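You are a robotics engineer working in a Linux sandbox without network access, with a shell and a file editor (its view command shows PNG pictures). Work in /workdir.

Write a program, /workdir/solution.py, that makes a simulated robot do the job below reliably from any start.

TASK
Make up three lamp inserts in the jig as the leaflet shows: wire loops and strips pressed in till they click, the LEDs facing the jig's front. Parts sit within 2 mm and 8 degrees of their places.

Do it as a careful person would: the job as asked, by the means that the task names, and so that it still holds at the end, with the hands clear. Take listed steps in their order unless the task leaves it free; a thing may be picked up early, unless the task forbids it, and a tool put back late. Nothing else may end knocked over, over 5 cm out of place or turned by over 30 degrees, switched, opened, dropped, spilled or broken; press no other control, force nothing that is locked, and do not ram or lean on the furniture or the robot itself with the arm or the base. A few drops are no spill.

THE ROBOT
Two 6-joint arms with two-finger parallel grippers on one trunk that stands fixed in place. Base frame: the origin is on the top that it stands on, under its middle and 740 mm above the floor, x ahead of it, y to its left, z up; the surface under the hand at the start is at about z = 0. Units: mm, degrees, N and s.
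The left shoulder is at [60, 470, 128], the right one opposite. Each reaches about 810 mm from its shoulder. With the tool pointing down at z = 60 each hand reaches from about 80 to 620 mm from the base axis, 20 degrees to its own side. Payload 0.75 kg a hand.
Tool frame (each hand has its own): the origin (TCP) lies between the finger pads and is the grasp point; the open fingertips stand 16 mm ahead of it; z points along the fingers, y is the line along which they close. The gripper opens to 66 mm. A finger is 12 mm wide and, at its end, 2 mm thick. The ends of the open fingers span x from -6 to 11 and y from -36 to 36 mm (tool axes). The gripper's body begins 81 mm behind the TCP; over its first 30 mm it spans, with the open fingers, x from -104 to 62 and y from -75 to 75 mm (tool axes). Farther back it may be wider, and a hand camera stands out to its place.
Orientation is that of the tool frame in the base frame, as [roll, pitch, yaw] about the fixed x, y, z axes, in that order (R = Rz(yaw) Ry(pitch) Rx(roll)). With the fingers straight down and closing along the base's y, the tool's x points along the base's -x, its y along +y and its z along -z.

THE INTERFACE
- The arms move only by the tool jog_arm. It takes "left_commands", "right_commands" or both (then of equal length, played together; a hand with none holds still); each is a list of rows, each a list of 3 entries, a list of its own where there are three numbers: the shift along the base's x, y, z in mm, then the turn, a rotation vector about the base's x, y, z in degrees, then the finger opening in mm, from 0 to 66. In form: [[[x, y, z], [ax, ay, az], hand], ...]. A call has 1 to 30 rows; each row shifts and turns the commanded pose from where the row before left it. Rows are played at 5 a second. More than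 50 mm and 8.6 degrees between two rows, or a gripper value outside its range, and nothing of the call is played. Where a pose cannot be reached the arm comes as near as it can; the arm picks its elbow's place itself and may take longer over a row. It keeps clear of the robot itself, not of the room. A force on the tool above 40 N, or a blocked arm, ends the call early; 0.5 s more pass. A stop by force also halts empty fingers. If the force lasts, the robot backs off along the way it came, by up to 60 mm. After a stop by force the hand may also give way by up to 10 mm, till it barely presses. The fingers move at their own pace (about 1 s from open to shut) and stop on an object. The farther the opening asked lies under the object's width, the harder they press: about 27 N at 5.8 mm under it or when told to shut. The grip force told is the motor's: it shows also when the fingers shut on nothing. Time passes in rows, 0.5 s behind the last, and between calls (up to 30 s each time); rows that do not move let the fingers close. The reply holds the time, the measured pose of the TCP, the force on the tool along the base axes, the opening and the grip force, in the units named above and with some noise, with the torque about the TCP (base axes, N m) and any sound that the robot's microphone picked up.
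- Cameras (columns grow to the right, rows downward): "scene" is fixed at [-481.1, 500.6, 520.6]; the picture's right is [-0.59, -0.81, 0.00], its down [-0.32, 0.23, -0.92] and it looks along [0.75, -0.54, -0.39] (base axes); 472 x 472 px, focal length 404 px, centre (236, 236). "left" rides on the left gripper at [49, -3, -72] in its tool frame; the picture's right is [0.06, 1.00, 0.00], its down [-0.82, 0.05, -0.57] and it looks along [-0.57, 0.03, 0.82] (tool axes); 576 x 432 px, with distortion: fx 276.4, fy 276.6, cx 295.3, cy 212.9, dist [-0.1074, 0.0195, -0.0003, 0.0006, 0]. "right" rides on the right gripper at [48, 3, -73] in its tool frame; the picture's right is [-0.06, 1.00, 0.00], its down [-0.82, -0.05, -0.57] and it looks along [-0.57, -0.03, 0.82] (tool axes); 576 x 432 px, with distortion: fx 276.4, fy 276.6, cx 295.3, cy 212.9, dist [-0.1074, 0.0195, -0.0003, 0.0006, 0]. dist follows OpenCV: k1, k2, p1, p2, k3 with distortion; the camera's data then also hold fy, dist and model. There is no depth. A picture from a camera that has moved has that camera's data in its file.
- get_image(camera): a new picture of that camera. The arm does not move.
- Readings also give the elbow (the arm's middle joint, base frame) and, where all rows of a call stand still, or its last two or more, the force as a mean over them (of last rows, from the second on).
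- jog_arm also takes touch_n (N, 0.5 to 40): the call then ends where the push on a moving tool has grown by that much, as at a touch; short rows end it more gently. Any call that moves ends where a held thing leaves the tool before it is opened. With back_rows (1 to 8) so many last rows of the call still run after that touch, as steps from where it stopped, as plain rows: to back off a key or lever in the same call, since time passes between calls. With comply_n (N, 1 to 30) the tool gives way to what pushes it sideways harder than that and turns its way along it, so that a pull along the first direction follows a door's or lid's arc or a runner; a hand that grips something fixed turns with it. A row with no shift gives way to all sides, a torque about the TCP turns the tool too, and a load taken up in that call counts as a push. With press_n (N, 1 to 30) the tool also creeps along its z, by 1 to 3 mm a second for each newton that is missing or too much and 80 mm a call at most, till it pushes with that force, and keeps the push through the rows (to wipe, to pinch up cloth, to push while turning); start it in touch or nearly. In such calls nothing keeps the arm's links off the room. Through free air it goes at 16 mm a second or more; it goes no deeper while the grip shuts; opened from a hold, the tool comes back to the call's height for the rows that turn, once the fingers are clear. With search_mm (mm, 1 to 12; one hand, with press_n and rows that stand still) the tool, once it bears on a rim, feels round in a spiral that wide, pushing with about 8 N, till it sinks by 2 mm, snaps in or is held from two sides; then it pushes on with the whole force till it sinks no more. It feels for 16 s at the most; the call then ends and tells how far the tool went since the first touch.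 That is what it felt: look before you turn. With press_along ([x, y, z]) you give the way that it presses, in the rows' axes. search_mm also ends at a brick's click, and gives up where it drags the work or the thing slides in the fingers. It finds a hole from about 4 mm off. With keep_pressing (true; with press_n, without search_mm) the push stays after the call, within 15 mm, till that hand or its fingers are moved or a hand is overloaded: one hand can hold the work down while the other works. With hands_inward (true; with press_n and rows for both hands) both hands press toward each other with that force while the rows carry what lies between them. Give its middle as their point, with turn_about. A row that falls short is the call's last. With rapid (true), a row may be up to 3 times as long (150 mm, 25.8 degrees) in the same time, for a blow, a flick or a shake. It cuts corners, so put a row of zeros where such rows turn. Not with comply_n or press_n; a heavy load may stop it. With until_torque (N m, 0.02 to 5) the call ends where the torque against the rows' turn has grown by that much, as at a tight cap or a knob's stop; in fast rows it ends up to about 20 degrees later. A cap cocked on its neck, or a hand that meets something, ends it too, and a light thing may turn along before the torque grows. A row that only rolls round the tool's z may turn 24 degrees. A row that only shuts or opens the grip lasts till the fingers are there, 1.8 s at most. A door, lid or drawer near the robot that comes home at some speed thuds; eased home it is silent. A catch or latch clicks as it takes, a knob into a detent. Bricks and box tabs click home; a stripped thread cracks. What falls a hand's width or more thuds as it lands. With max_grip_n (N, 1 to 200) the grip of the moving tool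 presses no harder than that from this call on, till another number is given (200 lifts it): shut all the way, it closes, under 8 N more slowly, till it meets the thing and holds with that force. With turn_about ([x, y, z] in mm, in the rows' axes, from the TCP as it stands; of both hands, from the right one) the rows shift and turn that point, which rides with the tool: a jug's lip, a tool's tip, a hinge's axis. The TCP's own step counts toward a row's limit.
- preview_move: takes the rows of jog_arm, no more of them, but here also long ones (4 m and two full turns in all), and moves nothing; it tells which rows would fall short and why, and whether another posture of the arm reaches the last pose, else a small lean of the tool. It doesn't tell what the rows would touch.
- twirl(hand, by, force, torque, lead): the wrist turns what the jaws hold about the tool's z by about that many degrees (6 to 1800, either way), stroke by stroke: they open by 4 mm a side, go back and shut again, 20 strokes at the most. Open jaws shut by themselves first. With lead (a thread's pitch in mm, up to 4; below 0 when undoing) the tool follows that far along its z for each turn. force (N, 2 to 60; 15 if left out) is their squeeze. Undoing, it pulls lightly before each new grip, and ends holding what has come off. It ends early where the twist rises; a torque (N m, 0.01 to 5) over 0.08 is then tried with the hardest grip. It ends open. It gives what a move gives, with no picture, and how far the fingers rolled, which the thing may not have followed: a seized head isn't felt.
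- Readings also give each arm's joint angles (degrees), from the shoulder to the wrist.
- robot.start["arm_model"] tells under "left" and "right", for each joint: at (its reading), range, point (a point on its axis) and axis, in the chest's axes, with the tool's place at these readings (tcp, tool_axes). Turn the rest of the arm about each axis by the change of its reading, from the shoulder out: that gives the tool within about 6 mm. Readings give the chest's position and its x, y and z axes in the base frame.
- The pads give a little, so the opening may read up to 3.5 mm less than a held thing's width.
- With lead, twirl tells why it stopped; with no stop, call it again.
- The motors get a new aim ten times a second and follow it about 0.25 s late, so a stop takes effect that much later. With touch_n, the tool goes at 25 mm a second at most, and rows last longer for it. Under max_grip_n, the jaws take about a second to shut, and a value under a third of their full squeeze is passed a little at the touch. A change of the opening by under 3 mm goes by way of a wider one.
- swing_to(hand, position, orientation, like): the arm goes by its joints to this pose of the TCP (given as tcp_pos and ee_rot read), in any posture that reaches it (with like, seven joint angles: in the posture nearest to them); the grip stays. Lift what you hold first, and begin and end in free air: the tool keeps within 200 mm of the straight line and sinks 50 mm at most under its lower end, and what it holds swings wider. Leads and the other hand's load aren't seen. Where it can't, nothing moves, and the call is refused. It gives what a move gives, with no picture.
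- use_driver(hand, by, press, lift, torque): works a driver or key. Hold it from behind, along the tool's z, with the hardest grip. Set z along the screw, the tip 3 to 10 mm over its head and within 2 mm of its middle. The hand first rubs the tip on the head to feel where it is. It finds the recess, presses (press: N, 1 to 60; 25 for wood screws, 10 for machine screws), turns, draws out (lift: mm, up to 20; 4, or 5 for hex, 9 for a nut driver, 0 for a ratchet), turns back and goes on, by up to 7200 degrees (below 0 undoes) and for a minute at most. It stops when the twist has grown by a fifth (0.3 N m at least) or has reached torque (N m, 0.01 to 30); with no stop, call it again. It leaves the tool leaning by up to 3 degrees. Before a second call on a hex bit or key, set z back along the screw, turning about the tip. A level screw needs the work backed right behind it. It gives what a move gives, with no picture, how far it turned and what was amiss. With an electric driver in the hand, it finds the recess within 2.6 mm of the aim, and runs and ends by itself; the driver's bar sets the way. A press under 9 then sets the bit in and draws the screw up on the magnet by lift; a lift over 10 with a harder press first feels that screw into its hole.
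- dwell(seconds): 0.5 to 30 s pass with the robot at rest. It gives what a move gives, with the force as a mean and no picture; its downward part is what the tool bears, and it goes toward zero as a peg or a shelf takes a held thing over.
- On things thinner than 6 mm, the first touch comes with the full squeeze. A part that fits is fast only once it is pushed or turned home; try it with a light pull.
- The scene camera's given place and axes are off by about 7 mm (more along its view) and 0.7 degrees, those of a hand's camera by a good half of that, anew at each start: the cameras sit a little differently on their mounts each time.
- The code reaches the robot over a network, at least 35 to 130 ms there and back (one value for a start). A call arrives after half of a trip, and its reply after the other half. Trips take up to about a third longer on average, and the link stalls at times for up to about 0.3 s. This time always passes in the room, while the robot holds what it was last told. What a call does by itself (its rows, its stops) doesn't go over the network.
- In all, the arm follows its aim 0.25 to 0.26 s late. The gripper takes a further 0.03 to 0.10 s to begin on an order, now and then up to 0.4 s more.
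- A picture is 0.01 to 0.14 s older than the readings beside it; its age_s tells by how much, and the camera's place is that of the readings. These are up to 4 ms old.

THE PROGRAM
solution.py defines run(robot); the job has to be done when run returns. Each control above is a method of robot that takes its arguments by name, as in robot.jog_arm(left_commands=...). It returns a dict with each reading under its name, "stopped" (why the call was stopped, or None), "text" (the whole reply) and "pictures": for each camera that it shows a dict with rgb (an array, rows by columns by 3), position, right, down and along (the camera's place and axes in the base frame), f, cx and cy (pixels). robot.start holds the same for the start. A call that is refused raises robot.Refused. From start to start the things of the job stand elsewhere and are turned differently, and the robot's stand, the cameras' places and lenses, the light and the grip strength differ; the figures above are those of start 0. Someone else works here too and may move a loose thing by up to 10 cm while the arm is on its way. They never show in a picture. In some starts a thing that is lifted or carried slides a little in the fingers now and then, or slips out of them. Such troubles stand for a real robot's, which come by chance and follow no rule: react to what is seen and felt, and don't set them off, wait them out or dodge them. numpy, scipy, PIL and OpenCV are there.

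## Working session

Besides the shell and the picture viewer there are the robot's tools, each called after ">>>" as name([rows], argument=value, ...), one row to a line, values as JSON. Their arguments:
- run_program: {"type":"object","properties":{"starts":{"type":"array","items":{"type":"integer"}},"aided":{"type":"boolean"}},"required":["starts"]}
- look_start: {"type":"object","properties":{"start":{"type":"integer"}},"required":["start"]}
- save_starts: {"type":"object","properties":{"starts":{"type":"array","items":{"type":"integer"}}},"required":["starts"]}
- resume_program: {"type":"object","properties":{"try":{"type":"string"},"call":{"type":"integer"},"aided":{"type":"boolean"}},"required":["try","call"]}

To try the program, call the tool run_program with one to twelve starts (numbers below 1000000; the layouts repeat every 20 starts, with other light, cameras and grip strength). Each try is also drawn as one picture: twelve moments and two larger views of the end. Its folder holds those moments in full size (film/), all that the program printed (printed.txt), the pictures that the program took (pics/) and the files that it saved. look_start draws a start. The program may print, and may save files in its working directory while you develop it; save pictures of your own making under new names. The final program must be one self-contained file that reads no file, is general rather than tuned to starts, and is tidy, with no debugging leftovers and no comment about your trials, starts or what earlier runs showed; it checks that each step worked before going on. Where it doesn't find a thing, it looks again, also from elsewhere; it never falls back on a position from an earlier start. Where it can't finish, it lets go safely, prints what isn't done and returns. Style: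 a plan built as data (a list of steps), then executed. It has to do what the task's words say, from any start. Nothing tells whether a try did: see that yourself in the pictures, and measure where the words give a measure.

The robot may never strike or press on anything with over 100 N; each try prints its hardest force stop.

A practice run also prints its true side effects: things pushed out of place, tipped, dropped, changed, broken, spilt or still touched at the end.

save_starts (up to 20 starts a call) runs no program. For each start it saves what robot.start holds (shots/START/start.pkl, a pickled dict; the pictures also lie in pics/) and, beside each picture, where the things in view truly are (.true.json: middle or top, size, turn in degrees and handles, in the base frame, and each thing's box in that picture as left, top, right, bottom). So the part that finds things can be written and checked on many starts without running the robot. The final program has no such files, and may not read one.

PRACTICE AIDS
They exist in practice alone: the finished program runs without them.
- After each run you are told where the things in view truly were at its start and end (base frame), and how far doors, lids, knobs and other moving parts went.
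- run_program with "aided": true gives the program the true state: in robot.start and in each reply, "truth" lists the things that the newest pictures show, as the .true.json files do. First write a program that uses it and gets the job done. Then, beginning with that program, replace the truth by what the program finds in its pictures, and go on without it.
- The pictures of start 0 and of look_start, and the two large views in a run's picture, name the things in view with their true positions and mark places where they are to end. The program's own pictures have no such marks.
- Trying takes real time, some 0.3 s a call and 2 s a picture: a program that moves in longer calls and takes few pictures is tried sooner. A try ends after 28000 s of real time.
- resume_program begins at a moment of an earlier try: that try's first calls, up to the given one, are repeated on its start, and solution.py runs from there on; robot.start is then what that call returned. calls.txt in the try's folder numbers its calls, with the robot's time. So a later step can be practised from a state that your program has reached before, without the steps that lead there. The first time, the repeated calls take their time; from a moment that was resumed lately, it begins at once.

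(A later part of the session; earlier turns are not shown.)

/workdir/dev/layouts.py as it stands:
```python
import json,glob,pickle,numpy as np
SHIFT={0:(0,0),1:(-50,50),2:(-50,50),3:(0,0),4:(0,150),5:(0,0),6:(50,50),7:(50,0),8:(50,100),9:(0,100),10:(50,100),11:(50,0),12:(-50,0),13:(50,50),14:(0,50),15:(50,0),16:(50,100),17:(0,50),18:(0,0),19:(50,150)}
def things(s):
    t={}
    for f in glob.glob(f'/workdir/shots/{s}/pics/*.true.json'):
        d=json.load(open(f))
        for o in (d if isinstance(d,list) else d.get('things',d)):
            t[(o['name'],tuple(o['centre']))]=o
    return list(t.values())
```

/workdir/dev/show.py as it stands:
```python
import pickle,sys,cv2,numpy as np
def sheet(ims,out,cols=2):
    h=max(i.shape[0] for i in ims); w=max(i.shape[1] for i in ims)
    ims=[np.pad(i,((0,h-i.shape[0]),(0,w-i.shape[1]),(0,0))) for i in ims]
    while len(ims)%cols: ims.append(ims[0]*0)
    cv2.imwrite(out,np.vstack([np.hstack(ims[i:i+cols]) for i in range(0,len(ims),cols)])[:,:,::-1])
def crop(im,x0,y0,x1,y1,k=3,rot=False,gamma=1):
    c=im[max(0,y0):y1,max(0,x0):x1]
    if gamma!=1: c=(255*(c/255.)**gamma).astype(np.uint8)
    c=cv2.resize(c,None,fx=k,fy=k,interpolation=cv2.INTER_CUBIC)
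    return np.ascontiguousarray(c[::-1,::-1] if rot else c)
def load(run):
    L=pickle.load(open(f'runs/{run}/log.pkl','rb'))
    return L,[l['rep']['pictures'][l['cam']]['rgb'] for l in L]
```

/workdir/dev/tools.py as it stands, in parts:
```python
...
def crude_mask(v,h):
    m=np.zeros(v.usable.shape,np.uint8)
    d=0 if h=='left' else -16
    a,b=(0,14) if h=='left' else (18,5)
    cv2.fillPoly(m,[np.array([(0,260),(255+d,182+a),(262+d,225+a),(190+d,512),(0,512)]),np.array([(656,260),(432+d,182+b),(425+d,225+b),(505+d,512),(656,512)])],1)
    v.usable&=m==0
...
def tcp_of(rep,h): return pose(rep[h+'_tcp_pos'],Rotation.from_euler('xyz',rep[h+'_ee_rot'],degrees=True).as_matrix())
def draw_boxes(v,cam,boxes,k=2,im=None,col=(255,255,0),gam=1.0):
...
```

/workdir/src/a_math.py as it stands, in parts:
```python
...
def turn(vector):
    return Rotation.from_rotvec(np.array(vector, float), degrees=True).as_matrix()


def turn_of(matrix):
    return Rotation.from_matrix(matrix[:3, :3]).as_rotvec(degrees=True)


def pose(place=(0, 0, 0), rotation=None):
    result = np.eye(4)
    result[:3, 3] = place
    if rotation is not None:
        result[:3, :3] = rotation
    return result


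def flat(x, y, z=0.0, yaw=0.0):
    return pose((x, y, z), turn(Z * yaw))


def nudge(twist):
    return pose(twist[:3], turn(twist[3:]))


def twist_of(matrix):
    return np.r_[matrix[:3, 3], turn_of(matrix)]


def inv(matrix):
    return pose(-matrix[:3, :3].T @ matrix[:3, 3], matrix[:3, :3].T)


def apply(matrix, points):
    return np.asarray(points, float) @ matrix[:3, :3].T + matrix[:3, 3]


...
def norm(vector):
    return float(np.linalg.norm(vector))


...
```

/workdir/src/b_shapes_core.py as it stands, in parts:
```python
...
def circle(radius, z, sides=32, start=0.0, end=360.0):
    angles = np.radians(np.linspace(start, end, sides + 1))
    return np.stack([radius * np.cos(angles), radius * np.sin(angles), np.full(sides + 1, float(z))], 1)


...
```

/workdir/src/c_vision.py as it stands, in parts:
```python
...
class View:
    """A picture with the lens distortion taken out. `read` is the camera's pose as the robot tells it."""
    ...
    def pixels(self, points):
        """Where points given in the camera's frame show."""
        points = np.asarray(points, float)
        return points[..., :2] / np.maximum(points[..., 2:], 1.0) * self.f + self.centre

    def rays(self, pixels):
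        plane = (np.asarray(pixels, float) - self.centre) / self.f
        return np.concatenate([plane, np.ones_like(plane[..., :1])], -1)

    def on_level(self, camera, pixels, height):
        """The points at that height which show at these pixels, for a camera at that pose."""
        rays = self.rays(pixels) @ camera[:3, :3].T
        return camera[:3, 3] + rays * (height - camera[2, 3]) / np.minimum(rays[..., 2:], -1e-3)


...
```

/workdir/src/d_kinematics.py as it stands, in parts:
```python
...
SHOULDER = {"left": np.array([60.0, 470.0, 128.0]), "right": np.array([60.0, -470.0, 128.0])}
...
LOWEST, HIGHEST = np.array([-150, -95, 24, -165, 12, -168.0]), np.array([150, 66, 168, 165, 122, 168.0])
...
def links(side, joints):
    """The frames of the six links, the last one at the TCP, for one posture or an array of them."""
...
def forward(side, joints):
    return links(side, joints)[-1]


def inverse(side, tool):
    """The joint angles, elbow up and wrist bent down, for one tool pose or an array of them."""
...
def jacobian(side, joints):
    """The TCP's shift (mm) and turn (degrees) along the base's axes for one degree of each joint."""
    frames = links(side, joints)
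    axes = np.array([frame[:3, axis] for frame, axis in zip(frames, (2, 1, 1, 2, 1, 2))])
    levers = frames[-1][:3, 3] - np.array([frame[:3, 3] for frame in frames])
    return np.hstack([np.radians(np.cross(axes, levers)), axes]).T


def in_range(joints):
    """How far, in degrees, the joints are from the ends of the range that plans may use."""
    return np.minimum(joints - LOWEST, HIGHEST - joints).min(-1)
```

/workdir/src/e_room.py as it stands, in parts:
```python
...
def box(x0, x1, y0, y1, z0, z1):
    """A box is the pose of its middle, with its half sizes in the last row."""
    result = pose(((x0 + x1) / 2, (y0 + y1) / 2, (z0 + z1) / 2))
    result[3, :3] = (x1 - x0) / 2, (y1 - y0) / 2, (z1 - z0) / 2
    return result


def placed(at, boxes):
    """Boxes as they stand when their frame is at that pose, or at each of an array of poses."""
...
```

View /workdir/view/a.png

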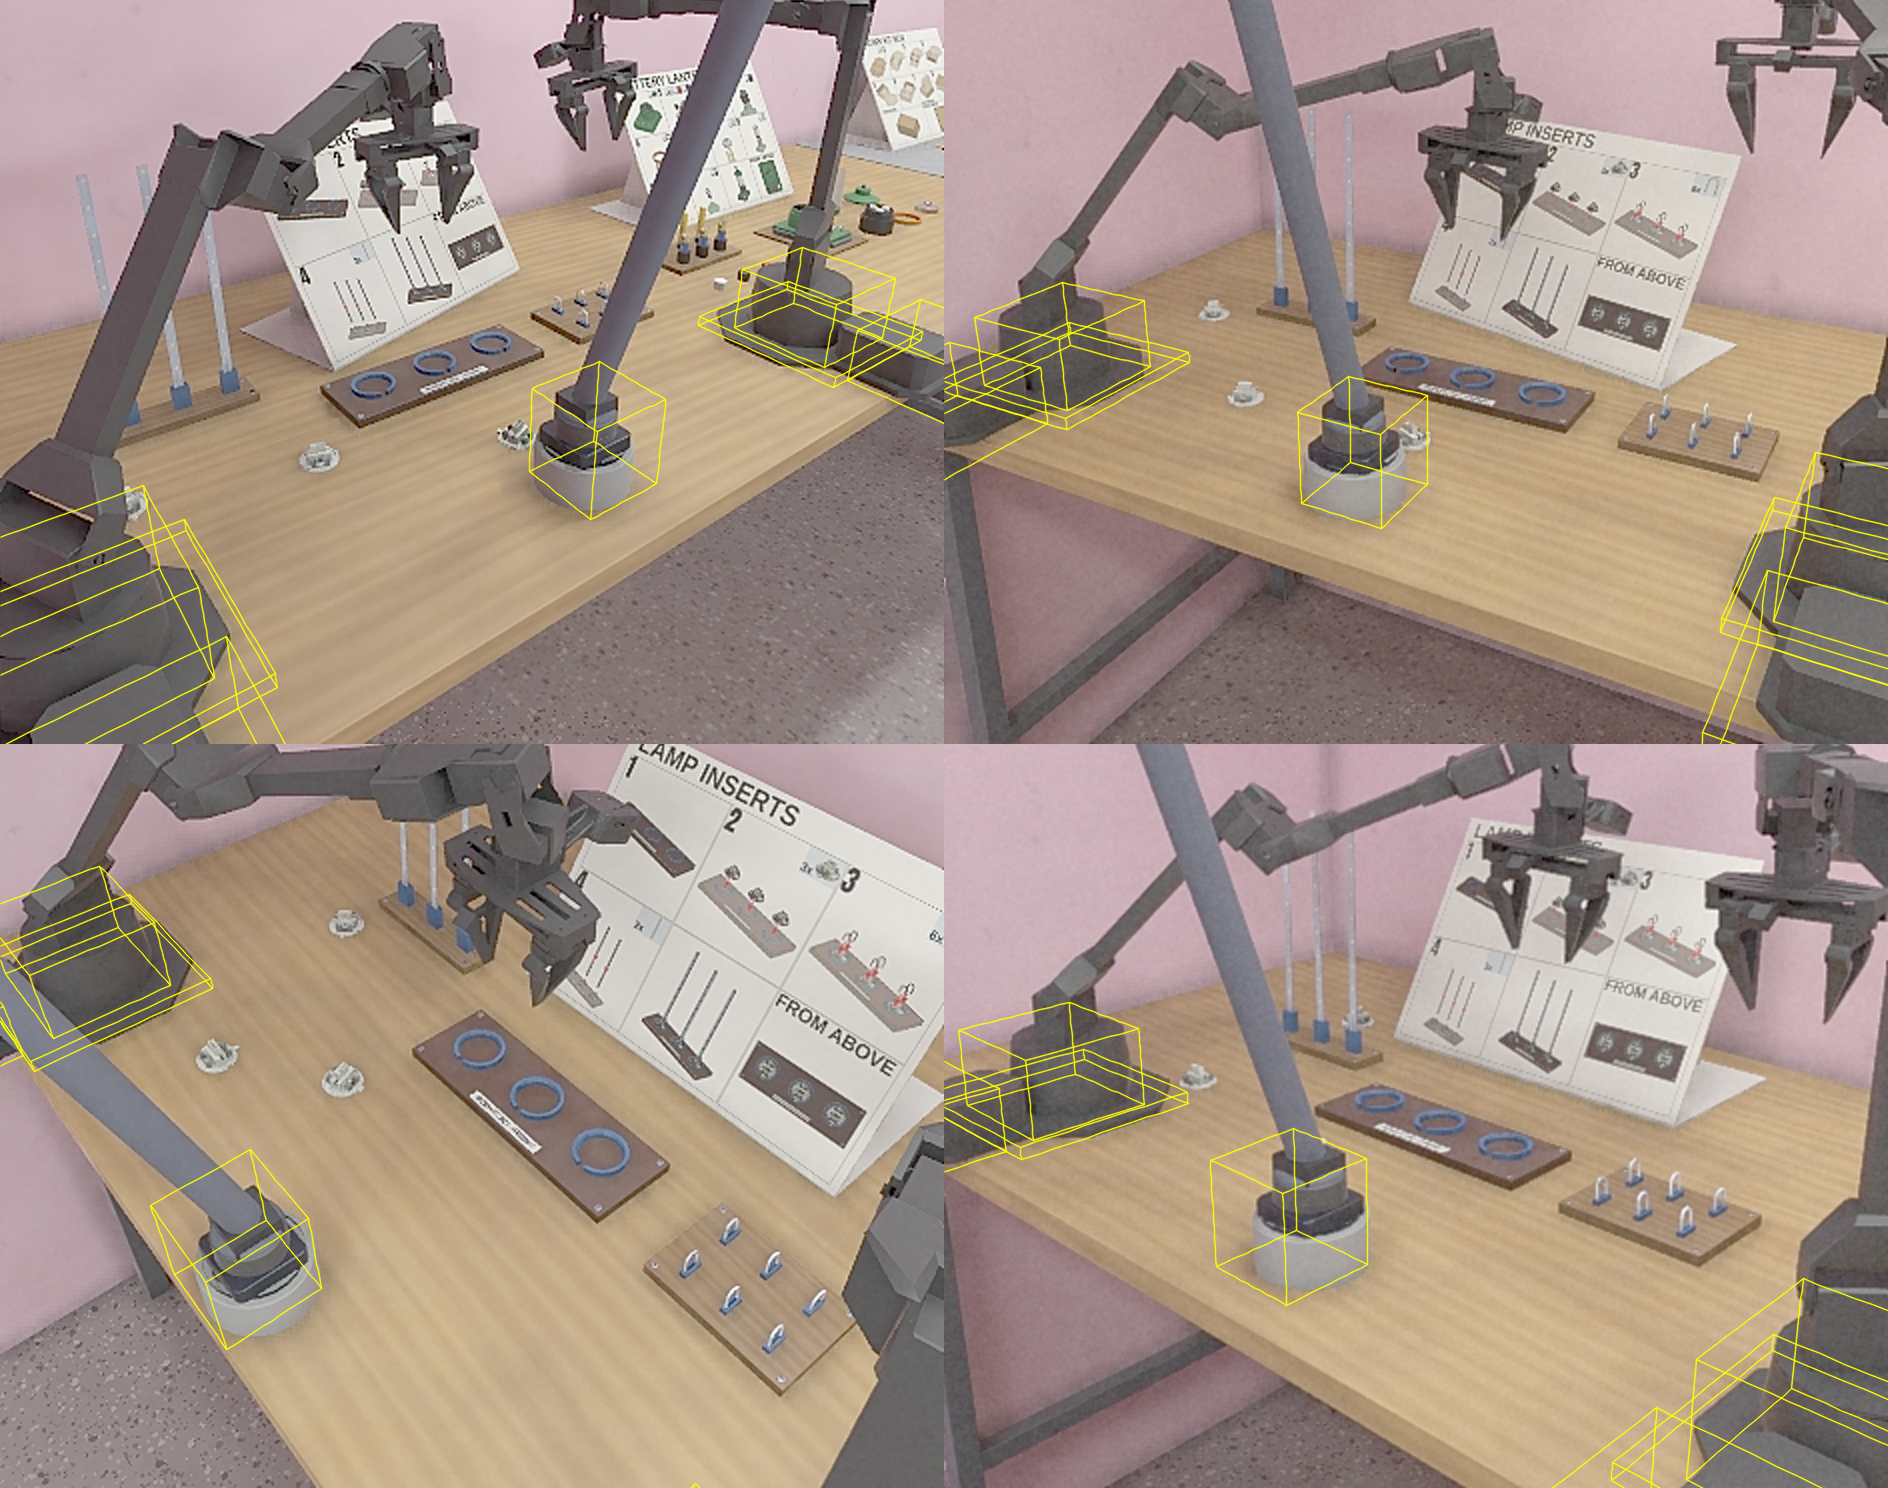

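```bash
cd /workdir; cat > /tmp/a.py <<'E'
exec(open('dev/tools.py').read())
V={s:View(pickle.load(open(f'shots/{s}/start.pkl','rb'))['pictures']['scene']) for s in range(20)}
for s,p in [(7,(0,402)),(7,(75,362)),(5,(30,400)),(5,(160,372)),(9,(10,430)),(9,(110,400))]: print('floor',s,V[s].on_level(V[s].read,np.array(p),-740))
# corner line of the room
A=[];b=[]
for s,p in [(4,(204,100)),(9,(195,100)),(7,(234,50)),(8,(221,80)),(5,(155,150)),(3,(72,60))]:
    v=V[s]; d=v.read[:3,:3]@v.rays(np.array(p)); o=v.read[:2,3]-SHIFT[s]; n=np.array([-d[1],d[0]]); n/=norm(n); A.append(n); b.append(n@o); print(s,o,d)
x=np.linalg.lstsq(np.array(A),np.array(b),rcond=None)[0]; print(x,np.array(A)@x-b)
ims=[]
for s in (2,6,3,5,7,9):
    v=V[s]; dx,dy=SHIFT[s]
    B=placed(flat(dx,dy),[box(-110,690,-900,600,-30,0)])
    ims.append(draw_boxes(v,v.read,B,1.4))
sheet(ims,'view/a.png',3)
E
python /tmp/a.py
```

```text
floor 7 [-217.21  628.95 -740.  ]
floor 7 [  38.13  614.47 -740.  ]
floor 5 [ 360.53 1062.82 -740.  ]
floor 5 [ 762.27  729.   -740.  ]
floor 9 [ 181.41 1064.48 -740.  ]
floor 9 [ 519.92  971.13 -740.  ]
4 [-253.5 -622. ] [ 0.63  0.81 -0.13]
9 [-647.  -860.2] [ 0.69  0.74 -0.11]
7 [-211.7 -508.3] [ 0.62  0.76 -0.41]
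8 [-310.2 -661.3] [ 0.64  0.82 -0.16]
5 [-795.9 -493.9] [ 0.8   0.61 -0.18]
3 [-349.6 -620.9] [ 0.49  0.97 -0.13]
[170.1   75.21] [  94.13   40.12   69.41   74.03 -133.86 -150.92]
```

View /workdir/view/a.png

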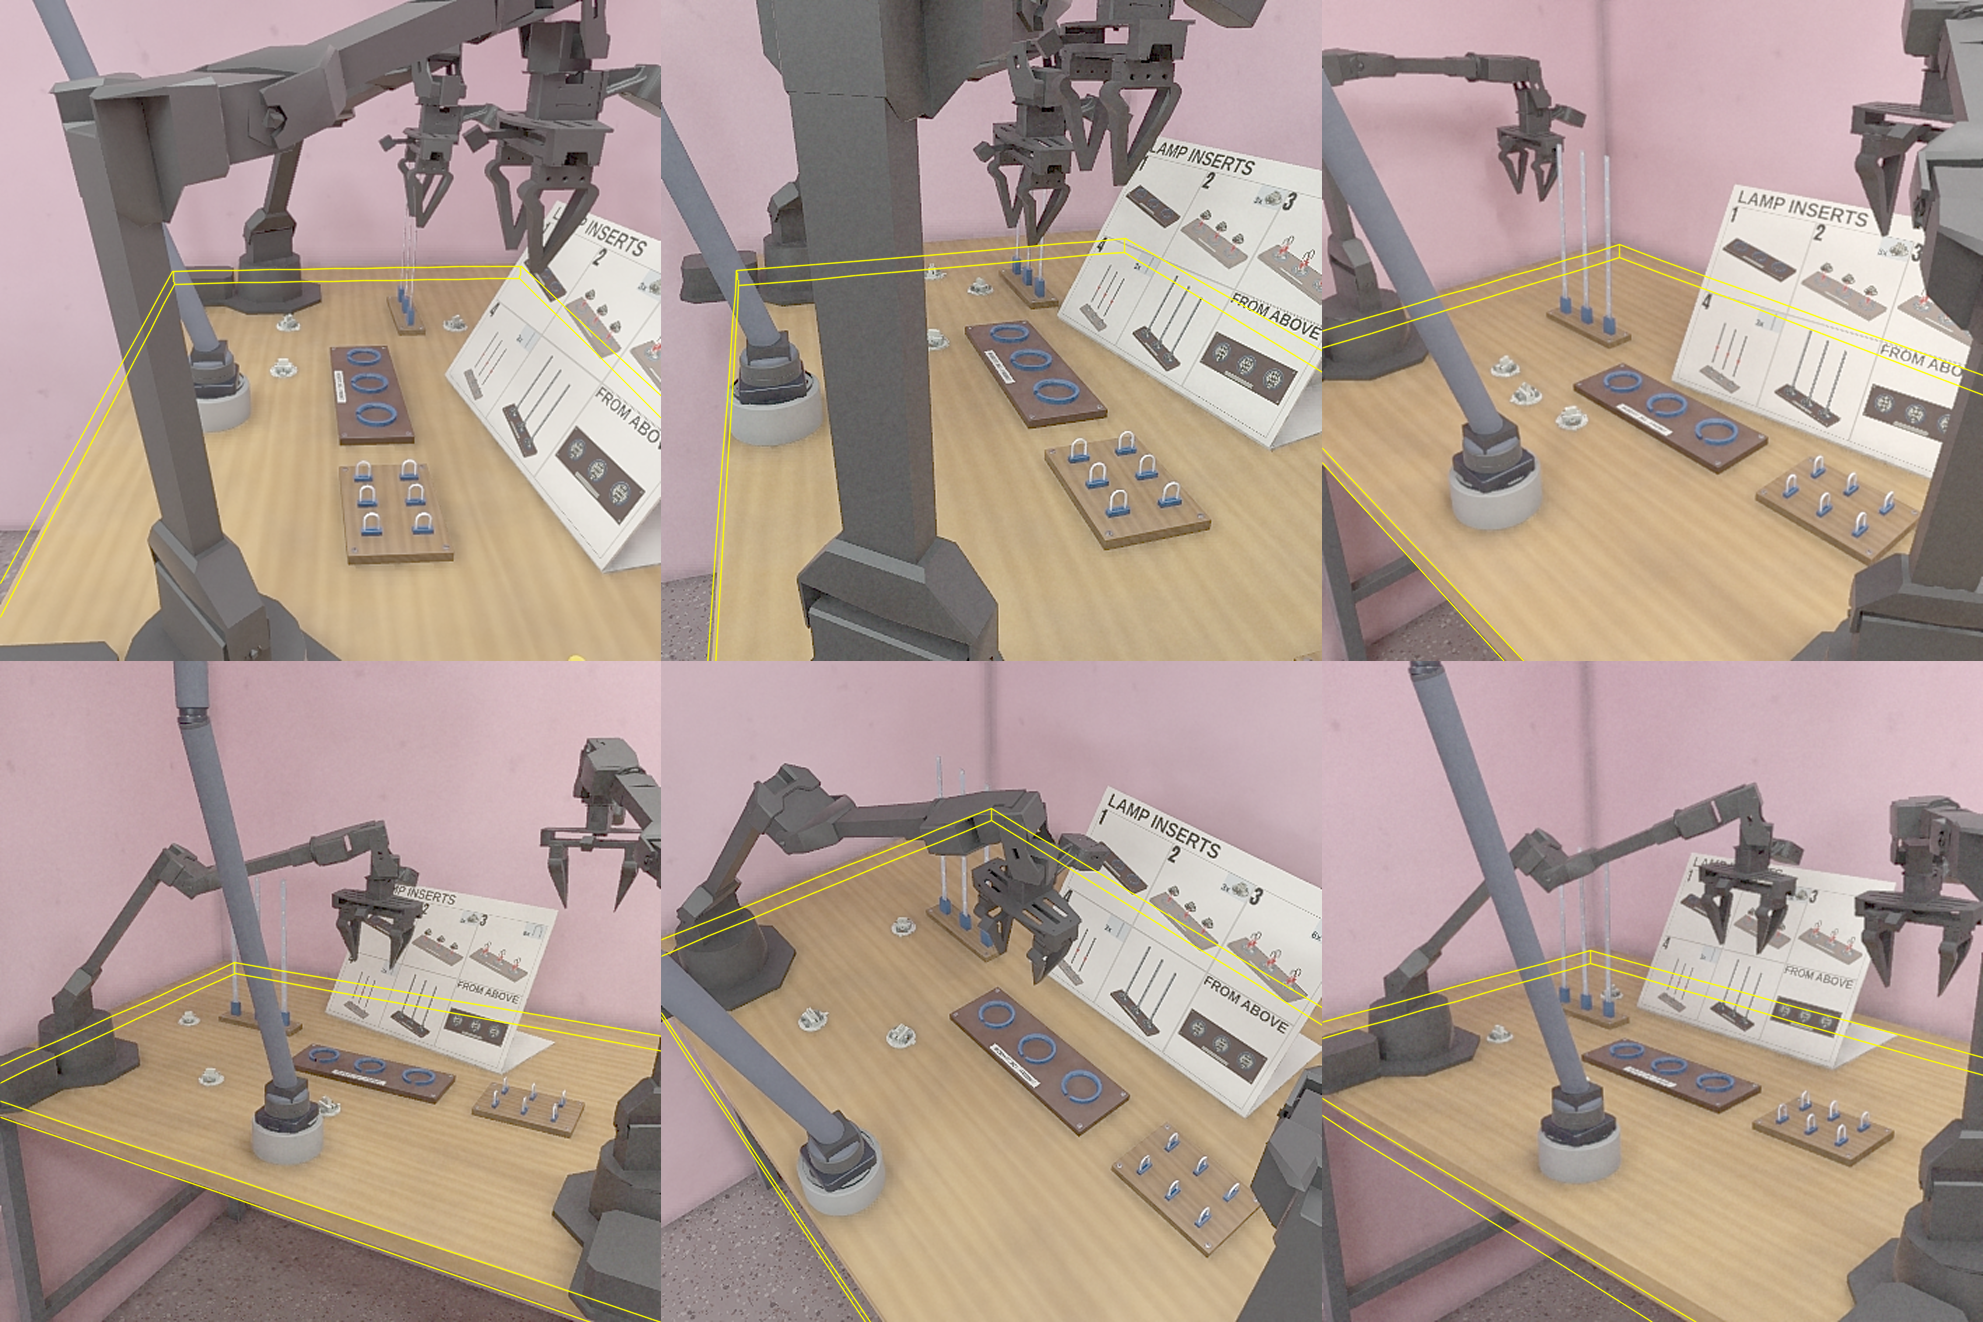

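```bash
cd /workdir; cat > src/e_room.py <<'E'


# ---------------------------------------------------------------- room to move

def box(x0, x1, y0, y1, z0, z1):
    """A box is the pose of its middle, with its half sizes in the last row."""
    result = pose(((x0 + x1) / 2, (y0 + y1) / 2, (z0 + z1) / 2))
    result[3, :3] = (x1 - x0) / 2, (y1 - y0) / 2, (z1 - z0) / 2
    return result


def placed(at, boxes):
    """Boxes as they stand when their frame is at that pose, or at each of an array of poses."""
    boxes = np.reshape(boxes, (-1, 4, 4))
    frames = boxes.copy()
    frames[:, 3, :3] = 0
    result = at[..., None, :, :] @ frames
    result[..., 3, :3] = boxes[:, 3, :3]
    return result


def gaps(first, second):
    """The widest gap along any separating axis between each box of one array and its partner in the other."""
    back = np.swapaxes(first[:, :3, :3], 1, 2)
    r, t = back @ second[:, :3, :3], back @ (second[:, :3, 3:] - first[:, :3, 3:])
    size, a, b = np.abs(r), first[:, 3, :3, None], second[:, 3:, :3]
    faces = np.maximum((np.abs(t) - a - (size * b).sum(2, keepdims=True)).max((1, 2)),
                       (np.abs((r * t).sum(1)) - b[:, 0] - (size * a).sum(1)).max(1))
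    i, j = [1, 2, 0], [2, 0, 1]
    edges = (np.abs(t[:, j] * r[:, i] - t[:, i] * r[:, j]) - a[:, i] * size[:, j] - a[:, j] * size[:, i]
             - b[..., i] * size[..., j] - b[..., j] * size[..., i])
    sines = np.sqrt(np.maximum(1 - r * r, 1e-4))
    return np.maximum(faces, np.where(sines > 0.05, edges / sines, -np.inf).max((1, 2)))


def nearest(first, second, limit):
    """The least gap, up to a limit, between two sets of boxes, for each of several scenes."""
    def span(boxes):
        return (np.abs(boxes[..., :3, :3]) * boxes[..., 3:, :3]).sum(-1)

    apart = np.abs(first[:, :, None, :3, 3] - second[:, None, :, :3, 3]) - span(first)[:, :, None] - span(second)[:, None]
    scene, one, other = np.nonzero(apart.max(-1) < limit)
    result = np.full(len(first), float(limit))
    np.minimum.at(result, scene, gaps(first[scene, one], second[scene % len(second), other]))
    return result


def hand_boxes(opening):
    half = opening / 2
    return [box(-24, 24, -40, 40, -130, -100), box(-28, 28, -75, 75, -102, -78), box(-106, -24, -26, 26, -142, -78),
            box(24, 64, -14, 14, -100, -60), box(-22, 30, -half - 24, half + 24, -78, -45),
            box(-17, 20, -half - 18, half + 18, -45, -22), box(-12, 15, -half - 12, half + 12, -22, -4),
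            box(-6, 10, -half - 6, half + 6, -4, 8)]


ARM_BOXES = {1: [box(-22, 22, -24, 24, 110, 270), box(-22, 88, -50, 50, 262, 326)],
             2: [box(-24, 24, -50, 50, -25, 60), box(-16, 16, -24, 24, 60, 150), box(-19, 19, -42, 42, 150, 200)],
             3: [box(-22, 22, -38, 38, -100, 20)],
             4: [box(-36, 24, -32, 32, 0, 70)]}
ROBOT_BOXES = np.concatenate(
    [[box(-48, 48, -48, 48, 0, 70)], placed(pose((0, 0, 95), turn(Y * -18.5)), box(-30, 30, -30, 30, -40, 900))]
    + [placed(flat(x, y, 0, yaw), [box(-102, 102, -43, 43, 0, 14), box(-68, 68, -30, 30, 0, 90), box(-48, 48, -25, 25, 0, 175)])
       for x, y, _ in SHOULDER.values() for yaw in (0, 45, 90, 135)]
    + [placed(flat(x, y), box(-300, -90, -80, 80, 0, 75)) for x, y, _ in SHOULDER.values()])
SWEEP = np.array([9.0, 9.0, 8.0, 5.0, 6.0, 4.0])


def between(path, step=12.0):
    """Postures along a path of joint angles, so close that no point of the arm goes much over a step between two."""
    path = np.asarray(path, float)
    gone = np.r_[0, np.cumsum(np.linalg.norm(np.diff(path, axis=0) * SWEEP, axis=1) + 1e-9)]
    marks = np.union1d(gone, np.arange(0, gone[-1], step))
    return np.stack([np.interp(marks, gone, angles) for angles in path.T], 1)


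class Room:
    """The obstacles to one arm with a given opening and load."""
    AMPLE = 30.0

    def __init__(self, side, obstacles, opening, load=()):
        self.side, self.obstacles, self.hand = side, np.asarray(obstacles)[None], [*hand_boxes(opening), *load]

    def clearance(self, postures):
        """The least gap in each posture; below zero where the arm collides or a joint leaves its range."""
        postures = np.reshape(postures, (-1, 6))
        frames = links(self.side, postures)
        arm = np.concatenate([placed(frames[n], boxes) for n, boxes in ARM_BOXES.items()], 1)
        hand = placed(frames[5], self.hand)
        room = nearest(np.concatenate([arm, hand], 1), self.obstacles, self.AMPLE)
        own = nearest(hand[:, 1:], arm[:, :-1], 15.0) * self.AMPLE / 15.0
        return np.where(in_range(postures) < 0, -1.0, np.minimum(room, own))

    def route(self, start, goal):
        """A path of postures with as much clearance as can be found, or None."""
        ends, chance = np.array([start, goal]), np.random.default_rng(0)
        at_ends = self.clearance(ends)
        for wanted, gain, tries in ((24, 0.12, 150), (14, 0.04, 400), (7, 0.0, 1500)):
            def free(postures):
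                away = np.linalg.norm((postures[:, None] - ends) * SWEEP, axis=2)
                return self.clearance(postures) >= np.minimum((at_ends - 2 + gain * away).min(1), wanted)

            path = grow(start, goal, free, chance, tries)
            if path is not None:
                return shorten(path, free, chance)
        return None


def grow(start, goal, free, chance, tries):
    """Grows a random tree from each end until they meet."""
    def extend(tree, target, reach):
        postures, parents = tree
        nearest_one = int(np.argmin(np.linalg.norm((np.array(postures) - target) * SWEEP, axis=1)))
        line = between([postures[nearest_one], target])[1:]
        good = int(np.cumprod(free(line[:reach])).sum())
        if good:
            postures.append(line[good - 1])
            parents.append(nearest_one)
        return good == len(line), good > 0

    def back(tree):
        node, path = len(tree[0]) - 1, []
        while node >= 0:
            path.append(tree[0][node])
            node = tree[1][node]
        return path

    if free(between([start, goal])).all():
        return [start, goal]
    trees = [([start], [-1]), ([goal], [-1])]
    for attempt in range(tries):
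        mine, other = trees[attempt % 2], trees[1 - attempt % 2]
        middle = mine[0][chance.integers(len(mine[0]))] if attempt % 4 < 2 else start + (goal - start) * chance.random()
        target = np.clip(middle + chance.normal(size=6) * (20, 25, 25, 25, 25, 35), LOWEST, HIGHEST)
        if extend(mine, target, 20)[1] and extend(other, mine[0][-1], None)[0]:
            return back(trees[0])[::-1] + back(trees[1])[1:]
    return None


def shorten(path, free, chance):
    """Cuts corners of a path, in all joints or in some."""
    for attempt in range(60):
        path = between(path, 60.0)
        first, last = np.sort(chance.choice(len(path), 2, replace=False))
        part = path[first:last + 1]
        line = np.linspace(part[0], part[-1], len(part))
        cut = line[[0, -1]] if attempt % 2 else np.where(chance.random(6) < 0.5, line, part)
        if free(between(cut)).all():
            path = np.concatenate([path[:first], cut, path[last + 1:]])
        bends = np.linalg.norm(np.diff(np.diff(path, axis=0) / (1e-9 + np.linalg.norm(
            np.diff(path, axis=0), axis=1, keepdims=True)), axis=0), axis=1)
        path = path[np.r_[True, bends > 1e-3, True]]
    return path
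E
cat > src/f_belief.py <<'E'


# ---------------------------------------------------------------- what is known of the arms and the things

class Belief:
    """A Kalman filter over corrections to the joint readings, the cameras' mounts and the poses of things."""

    def __init__(self):
        self.mean, self.doubt = np.zeros(0), np.zeros((0, 0))

    def add(self, sigmas):
        count = len(sigmas)
        self.mean, self.doubt = np.pad(self.mean, (0, count)), np.pad(self.doubt, (0, count))
        index = np.arange(len(self.mean) - count, len(self.mean))
        self.loosen(index, sigmas)
        return index

    def loosen(self, index, sigmas):
        self.doubt[index, index] += np.square(sigmas)

    def relation(self, first, second):
        """The pose of the second frame in the first, and how it changes with each correction."""
        at, slopes = inv(first.at) @ second.at, np.zeros((6, len(self.mean)))
        for n in np.setxor1d(first.depends, second.depends):
            self.mean[n] += 0.01
            slopes[:, n] = twist_of(inv(at) @ inv(first.at) @ second.at) / 0.01
            self.mean[n] -= 0.01
        return at, slopes

    def expect(self, first, second):
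        """The pose of the second frame in the first, and its covariance."""
        at, slopes = self.relation(first, second)
        return at, slopes @ self.doubt @ slopes.T

    def learn(self, first, second, measured, noise, gate=45.0):
        """Takes in a measured pose of the second frame in the first, unless it is too much of a surprise."""
        before = self.mean.copy()
        for _ in range(3):
            at, slopes = self.relation(first, second)
            surprise = twist_of(inv(at) @ measured) + slopes @ (self.mean - before)
            weight = np.linalg.inv(slopes @ self.doubt @ slopes.T + noise)
            gain = self.doubt @ slopes.T @ weight
            self.mean = before + gain @ surprise
        if surprise @ weight @ surprise > gate:
            self.mean = before
            return False
        self.doubt = self.doubt - gain @ slopes @ self.doubt
        self.doubt = (self.doubt + self.doubt.T) / 2
        return True


class Frame:
    """An uncertain pose in the frame of a parent, or in the base frame."""

    def __init__(self, belief, local, sigmas, parent=None):
        self.belief = belief
        self.put(local, sigmas, parent)

    def put(self, local, sigmas, parent=None):
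        self.nominal, self.index, self.parent = local, self.belief.add(sigmas), parent

    @property
    def local(self):
        return self.nominal @ nudge(self.belief.mean[self.index])

    @property
    def at(self):
        return self.local if self.parent is None else self.parent.at @ self.local

    @property
    def depends(self):
        return self.index if self.parent is None else np.r_[self.parent.depends, self.index]
E
cat > src/g_arm.py <<'E'


# ---------------------------------------------------------------- moving an arm

PLAY = np.array([0.18, 0.42, 0.42, 0.22, 0.17, 0.15])
STIFFNESS = np.array([0.75, 4.6, 3.96, 0.175, 0.65, 0.18])
WIDE = 66.0


class Trouble(Exception):
    """A step didn't go as it should."""


class Arm:
    """One arm. Friction makes each joint trail its aim by up to PLAY degrees; `slack` is the present share of that.

    `read` holds the joint angles that the motors tell, `joints` those that the belief takes for true.
    """

    def __init__(self, robot, belief, side):
        self.robot, self.belief, self.side = robot, belief, side
        self.index = self.depends = belief.add([1.2] * 6 + [0.0, 0.03, 0.04, 0.08, 0.08, 0.0])
        self.opening, self.slack, self.heard, self.load = WIDE, np.zeros(6), [], None
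        self.take(robot.start)
        self.aim = self.read
        self.mount = inv(forward(side, self.read)) @ View(robot.start["pictures"][side]).read
        self.camera = Frame(belief, self.mount, (2.5, 2.5, 3.5, 0.5, 0.5, 0.5), self)

    def take(self, reply):
        self.reply, side = reply, self.side
        rotation = Rotation.from_euler("xyz", reply[side + "_ee_rot"], degrees=True).as_matrix()
        self.note(pose(reply[side + "_tcp_pos"], rotation))
        self.width, self.squeeze = reply[side + "_gripper_width"], reply[side + "_finger_force"]

    def note(self, tool):
        self.read = inverse(self.side, tool)
        self.levers = jacobian(self.side, self.read)[2]

    def offsets(self, levers):
        constant, sag = self.belief.mean[self.index].reshape(2, 6)
        return constant + sag * levers

    def as_read(self, joints):
        return joints - self.offsets(jacobian(self.side, joints)[2])

    @property
    def joints(self):
        return self.read + self.offsets(self.levers)

    @property
    def at(self):
        return forward(self.side, self.joints)

    def anchor(self):
        """Makes the commanded pose a known one: that at which the arm stands."""
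        side, told = self.side, self.reply
        self.aim = self.read
        self.take(self.robot.swing_to(hand=side, position=list(told[side + "_tcp_pos"]),
                                      orientation=list(told[side + "_ee_rot"]), like=list(told[side + "_joint angles"])))

    def send(self, aims, **options):
        """Plays one row for each of these joint aims."""
        for first in range(0, len(aims), 30):
            part = np.array([self.aim, *aims[first:first + 30]])
            tools = forward(self.side, part)
            rows = [[(b[:3, 3] - a[:3, 3]).tolist(), turn_of(b[:3, :3] @ a[:3, :3].T).tolist(), float(self.opening)]
                    for a, b in zip(tools, tools[1:])]
            self.take(self.robot.jog_arm(**{self.side + "_commands": rows}, **options))
            self.heard += [line for line in self.reply["text"].lower().splitlines() if "sound" in line]
            if self.reply["stopped"]:
                self.aim, self.slack = self.read, np.zeros(6)
                raise Trouble(f"the {self.side} arm was stopped: {self.reply['stopped']}")
            for step in np.diff(part, axis=0):
                self.slack = np.clip(self.slack + step, -PLAY, PLAY)
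            self.aim = part[-1]

    def follow(self, path, pace=1.0):
        """Goes along a path of true joint angles that begins where the arm is, starting and ending gently."""
        path = between(path, 3.0)
        shift = np.linspace(self.aim - self.slack - path[0],
                            self.aim - self.slack - self.read + self.as_read(path[-1]) - path[-1], len(path))
        slack, aims = self.slack, [self.aim]
        for step, target in zip(np.diff(path, axis=0), (path + shift)[1:]):
            slack = np.clip(slack + 6 * step, -PLAY, PLAY)
            aims.append(target + slack)
        tools = forward(self.side, np.array(aims))
        shifts = np.linalg.norm(np.diff(tools[:, :3, 3], axis=0), axis=1)
        turns = np.linalg.norm(np.diff(tools[:, :3, :3], axis=0), axis=(1, 2)) * np.degrees(1) / np.sqrt(2)
        gone = np.r_[0, np.cumsum(np.maximum(shifts / 44, turns / 8) / pace + 1e-9)]
        speeds = np.ones(0)
        while speeds.sum() < gone[-1]:
            count = np.arange(1, len(speeds) + 2)
            speeds = np.minimum(1, 0.35 * np.minimum(count, count[::-1]))
        marks = np.cumsum(speeds) * gone[-1] / speeds.sum()
        self.send(np.stack([np.interp(marks, gone, angles) for angles in np.transpose(aims)], 1))

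    def glide(self, tool, pace=0.4):
        """Goes straight to a pose of the tool."""
        here = self.at
        shift, spin = tool[:3, 3] - here[:3, 3], turn_of(tool[:3, :3] @ here[:3, :3].T)
        tools = [pose(here[:3, 3] + shift * share, turn(spin * share) @ here[:3, :3]) for share in np.linspace(0, 1, 9)]
        path = inverse(self.side, np.array(tools))
        if in_range(path).min() < -4 or np.abs(np.diff(path, axis=0)).max() > 25:
            raise Trouble(f"the {self.side} arm can't go straight on")
        self.follow(path, pace)

    def set_opening(self, opening, **options):
        self.opening = opening
        self.send([self.aim], **options)

    def photo(self):
        view = View(self.robot.get_image(camera=self.side)["pictures"][self.side])
        self.note(view.read @ inv(self.mount))
        return view
E
cat > dev/rec.py <<'E'


import pickle, time, traceback
np.set_printoptions(precision=2, suppress=True, linewidth=200)
class Recorder:
    def __init__(s, robot):
        s._r = robot; s.start = robot.start; s.Refused = robot.Refused; s.log = [('start', {}, robot.start)]; s.t0 = time.time()
    def __getattr__(s, name):
        def call(**k):
            r = getattr(s._r, name)(**k); s.log.append((name, k, r)); return r
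        return call
    def save(s): pickle.dump(s.log, open('log.pkl', 'wb'))
def run(robot):
    r = Recorder(robot)
    try: main(r)
    except Exception: traceback.print_exc(file=__import__('sys').stdout)
    r.save(); print('calls', len(r.log), 'pics', sum(n == 'get_image' for n, _, _ in r.log), 'wall', round(time.time() - r.t0), 'cpu', round(time.process_time()))
E
cat > /tmp/a.py <<'E'
exec(open('dev/tools.py').read())
DOWN=np.diag([-1.,1,-1])
def lookout(side,bearing,reach,tilt,roll=0,z=345):
    R=turn(Z*bearing); return pose(SHOULDER[side]*[1,1,0]+R@[reach,0,z],R@turn(Y*-tilt)@DOWN@turn(Z*roll))
st=pickle.load(open('shots/0/start.pkl','rb')); v=View(st['pictures']['left']); crude_mask(v,'left'); M=inv(tcp_of(st,'left'))@v.read
g=np.stack(np.meshgrid(np.arange(-100,700,10),np.arange(-450,760,10),[0],indexing='ij'),-1)[:,:,0]
room=np.concatenate([ROBOT_BOXES,[box(-500,900,590,900,0,900)]])
cnt=np.zeros(g.shape[:2]+(3,),np.uint8)
for i,a in enumerate([('left',-62,330,20),('left',-25,330,22),('left',-85,260,0),('left',-40,230,0),('left',0,260,5),('right',55,330,15),('right',80,330,15),('right',30,250,5)]):
    T=lookout(*a); q=inverse(a[0],T); print(a,q,Room(a[0],room,66).clearance(q))
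    p=apply(inv(T@M),g); px=np.round(v.pixels(p)).astype(int); ok=(px>=0).all(-1)&(px<v.size).all(-1)&(p[...,2]>0)
    ok&=v.usable[px[...,1].clip(0,511),px[...,0].clip(0,655)]&(np.linalg.norm(p,axis=-1)<640)
    cnt[ok]+=np.array([[90,0,0],[0,90,0],[0,0,90],[60,60,0],[0,60,60],[40,0,40],[40,40,40],[0,40,0]][i],np.uint8)
im=cv2.resize(cnt,None,fx=8,fy=8,interpolation=0)
for s in range(20):
    for o in things(s):
        if 'cap' in o['name']: cv2.circle(im,(int((o['centre'][1]+450)*.8),int((o['centre'][0]+100)*.8)),5,(255,255,255),-1)
cv2.imwrite('view/a.png',im[::-1,::-1,::-1])
E
python /tmp/a.py
```

```text
('left', -62, 330, 20) [-62.   -15.31  85.95   0.    89.36   0.  ] [1.8]
('left', -25, 330, 22) [-25.   -16.66  87.68   0.    86.98  -0.  ] [26.29]
('left', -85, 260, 0) [-85.   -14.79  83.01   0.   111.78   0.  ] [11.54]
('left', -40, 230, 0) [-40.   -20.21  87.78   0.   112.42  -0.  ] [-3.95]
('left', 0, 260, 5) [  0.   -18.01  86.07   0.   106.94   0.  ] [30.]
('right', 55, 330, 15) [ 55.   -11.89  81.61   0.    95.28  -0.  ] [30.]
('right', 80, 330, 15) [ 80.   -11.89  81.61   0.    95.28   0.  ] [30.]
('right', 30, 250, 5) [ 30.  -19.8  87.6  -0.  107.2   0. ] [30.]
```

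View /workdir/view/a.png

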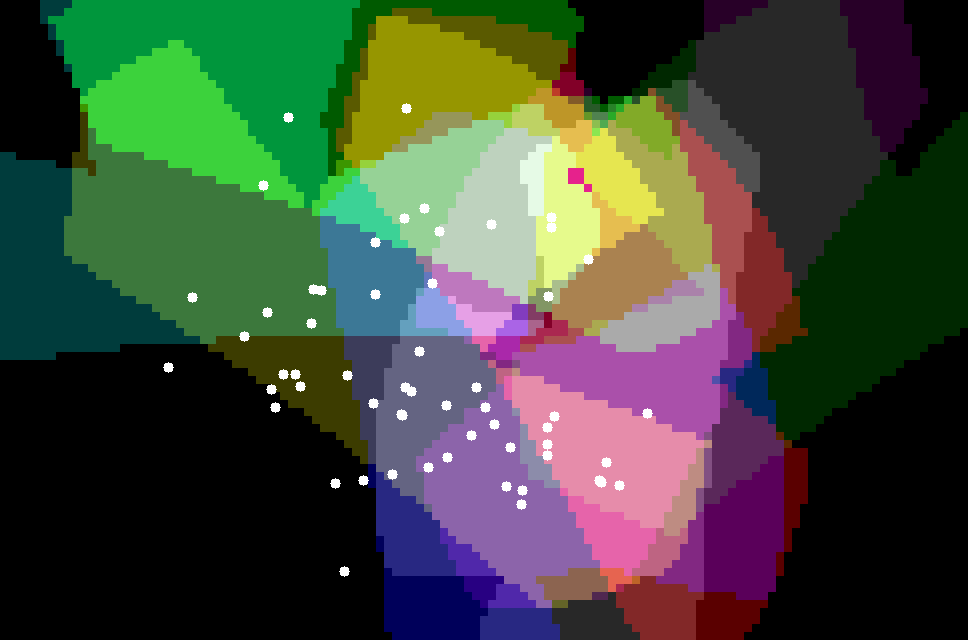

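```bash
cd /workdir; cat > /tmp/a.py <<'E'
exec(open('dev/tools.py').read())
DOWN=np.diag([-1.,1,-1])
def lookout(side,bearing,reach,tilt,roll=0,z=350):
    R=turn(Z*bearing); return pose(SHOULDER[side]*[1,1,0]+R@[reach,0,z],R@turn(Y*-tilt)@DOWN@turn(Z*roll))
st=pickle.load(open('shots/0/start.pkl','rb')); v=View(st['pictures']['left']); crude_mask(v,'left'); M=inv(tcp_of(st,'left'))@v.read
v.usable=cv2.erode(v.usable.astype(np.uint8),np.ones((31,31)))>0
g=np.stack(np.meshgrid(np.arange(-100,700,10),np.arange(-450,760,10),[0],indexing='ij'),-1)[:,:,0]
want=(g[...,0]>-40)&(g[...,0]<600)&(g[...,1]>-360)&(g[...,1]<640)&(np.hypot(g[...,0]-60,g[...,1]-470)>135)&(np.hypot(g[...,0],g[...,1])>70)
w=want*np.where((g[...,1]<-120)&((g[...,0]<130)|(g[...,0]>400)),.2,1)
room=np.concatenate([ROBOT_BOXES,[box(-500,900,595,900,0,900),box(260,900,-900,900,0,305)]])
C=[]
for side,bs in(('left',range(-90,21,10)),('right',range(20,91,10))):
  for a in itertools.product([side],bs,(260,320,380,440),(0,15,30),(-150,-120,-90,-45,0,45,90,120,150)):
    T=lookout(*a); q=inverse(a[0],T)
    if Room(a[0],room,66).clearance(q)[0]<20: continue
    p=apply(inv(T@M),g); px=np.round(v.pixels(p)).astype(int); ok=(px>=0).all(-1)&(px<v.size).all(-1)&(p[...,2]>0)
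    ok&=v.usable[px[...,1].clip(0,511),px[...,0].clip(0,655)]&(np.linalg.norm(p,axis=-1)<600)
    c=(T@M)[:3,3]
    for t in np.linspace(0,.8,30):
        s=g+(c-g)*t
        ok&=np.hypot(s[...,0]+(s[...,2]-95).clip(0)*.33,s[...,1])>45
        ok&=(np.hypot(s[...,0]-60,s[...,1]-470)>np.where(s[...,2]<100,85,55))
    C.append((a,ok,q))
cnt=np.zeros(g.shape[:2])
for i in range(9):
    a,ok,q=max(C,key=lambda c:(c[1]*w*.12**cnt).sum()*(1-abs(c[0][4])/1500)); cnt+=ok; print(a,q,((cnt>0)*w).sum()/w.sum(),((cnt>1)*w).sum()/w.sum())
    if i==4: c5=cnt.copy()
im=cv2.resize(np.dstack([c5*70,cnt*50,want*80]).clip(0,255).astype(np.uint8),None,fx=8,fy=8,interpolation=0)
for s in range(20):
    for o in things(s):
        if 'cap' in o['name']: cv2.circle(im,(int((o['centre'][1]+450)*.8),int((o['centre'][0]+100)*.8)),5,(255,255,255),-1)
cv2.imwrite('view/a.png',im[::-1,::-1,::-1])
E
OMP_NUM_THREADS=1 python /tmp/a.py
```

```text
('left', -40, 380, 30, 150) [-40.   -12.49  85.22   0.    77.27 150.  ] 0.4922610628409779 0.0
('left', -50, 320, 0, -45) [-50.    -2.92  69.55   0.   113.38 -45.  ] 0.7203879571630633 0.19397858153162256
('right', 40, 260, 0, 0) [ 40.   -14.42  81.63   0.   112.79  -0.  ] 0.8620731460901191 0.29525156597292385
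('left', -10, 260, 0, 45) [-10.   -14.42  81.63   0.   112.79  45.  ] 0.9265306122448979 0.5308547181248737
('right', 30, 380, 30, -150) [  30.    -12.49   85.22   -0.     77.27 -150.  ] 0.960315215194989 0.6796120428369368
('left', 0, 260, 30, -150) [   0.    -33.98  101.92    0.     82.05 -150.  ] 0.990624368559305 0.7990301070923419
('right', 70, 380, 15, -150) [  70.     -1.81   69.66    0.     97.16 -150.  ] 0.9967670236411397 0.8817134774701961
('left', -40, 260, 0, 120) [-40.   -14.42  81.63   0.   112.79 120.  ] 0.998181450798141 0.9390988078399678
('left', -20, 320, 30, 150) [-20.   -23.41  94.79   0.    78.62 150.  ] 0.9995958779551425 0.9572842998585573
```

View /workdir/view/a.png

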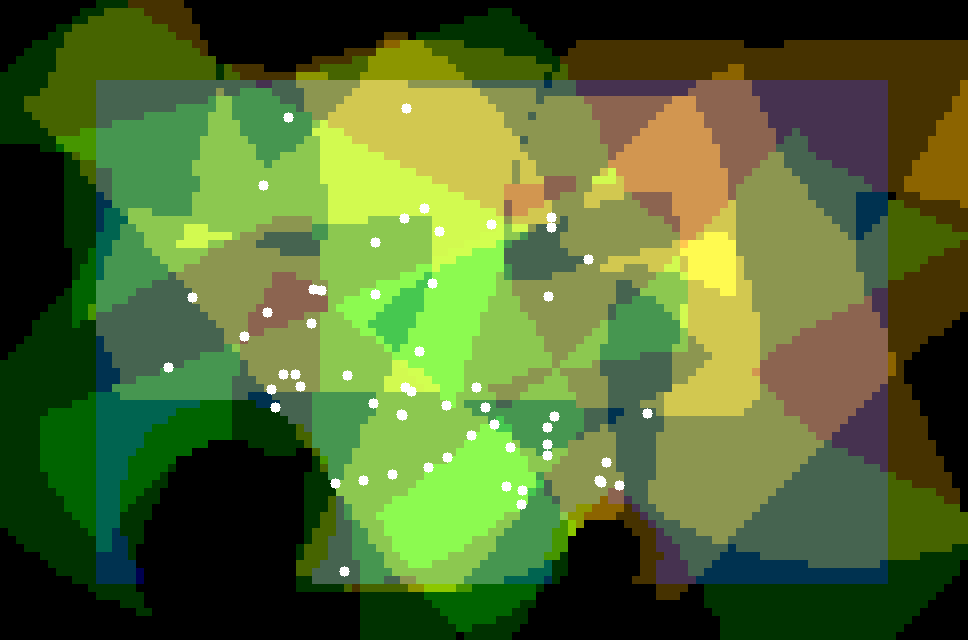

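```bash
cd /workdir; cat > dev/e4.py <<'E'

DOWN=np.diag([-1.,1,-1])
def lookout(side,bearing,reach,tilt,roll=0,z=350):
    R=turn(Z*bearing); return pose(SHOULDER[side]*[1,1,0]+R@[reach,0,z],R@turn(Y*-tilt)@DOWN@turn(Z*roll))
def main(robot):
    b=Belief(); arms={s:Arm(robot,b,s) for s in SHOULDER}
    for a in arms.values():
        r0=a.read; a.anchor(); print(a.side,'anchor',a.read-r0,a.reply['time_s'])
    for a in arms.values():
        here=a.at; out=turn(Z*a.joints[0])@Y
        for tilt in (0,10,20,30,40,50):
            T=pose([*here[:2,3],max(here[2,3],350)],turn(-out*tilt)@here[:3,:3])
            if in_range(inverse(a.side,T))>12: break
        a.glide(T,0.7); print('rise',tilt,a.at[:3,3]-T[:3,3])
    V=[('left',-60,340,10,0),('left',-40,380,30,150),('left',-10,260,0,45),('left',-50,320,0,-45),('left',0,260,30,-150),
       ('right',60,330,10,0),('right',40,260,0,0),('right',30,380,30,-150),('right',70,380,15,-150)]
    for v in V:
        a=arms[v[0]]; o=arms['left' if v[0]=='right' else 'right']
        fr=links(o.side,o.joints); ob=np.concatenate([placed(fr[n],bx) for n,bx in {**ARM_BOXES,5:hand_boxes(66)}.items()])
        room=Room(a.side,np.concatenate([ROBOT_BOXES,ob,[box(-500,900,595,900,0,900),box(240,900,-900,900,0,305),box(-900,900,-900,900,-50,100)]]),66)
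        q=inverse(a.side,lookout(*v)); t=time.process_time(); p=room.route(a.joints,q)
        if p is None: print('no route',v); continue
        t=time.process_time()-t; a.follow(p); print(v,len(p),round(t,2),a.joints-q,a.reply['time_s']); a.photo()
E
cat src/[a-g]_*.py dev/e4.py dev/rec.py > solution.py; python -c "import solution"
```

```text
(no output)
```

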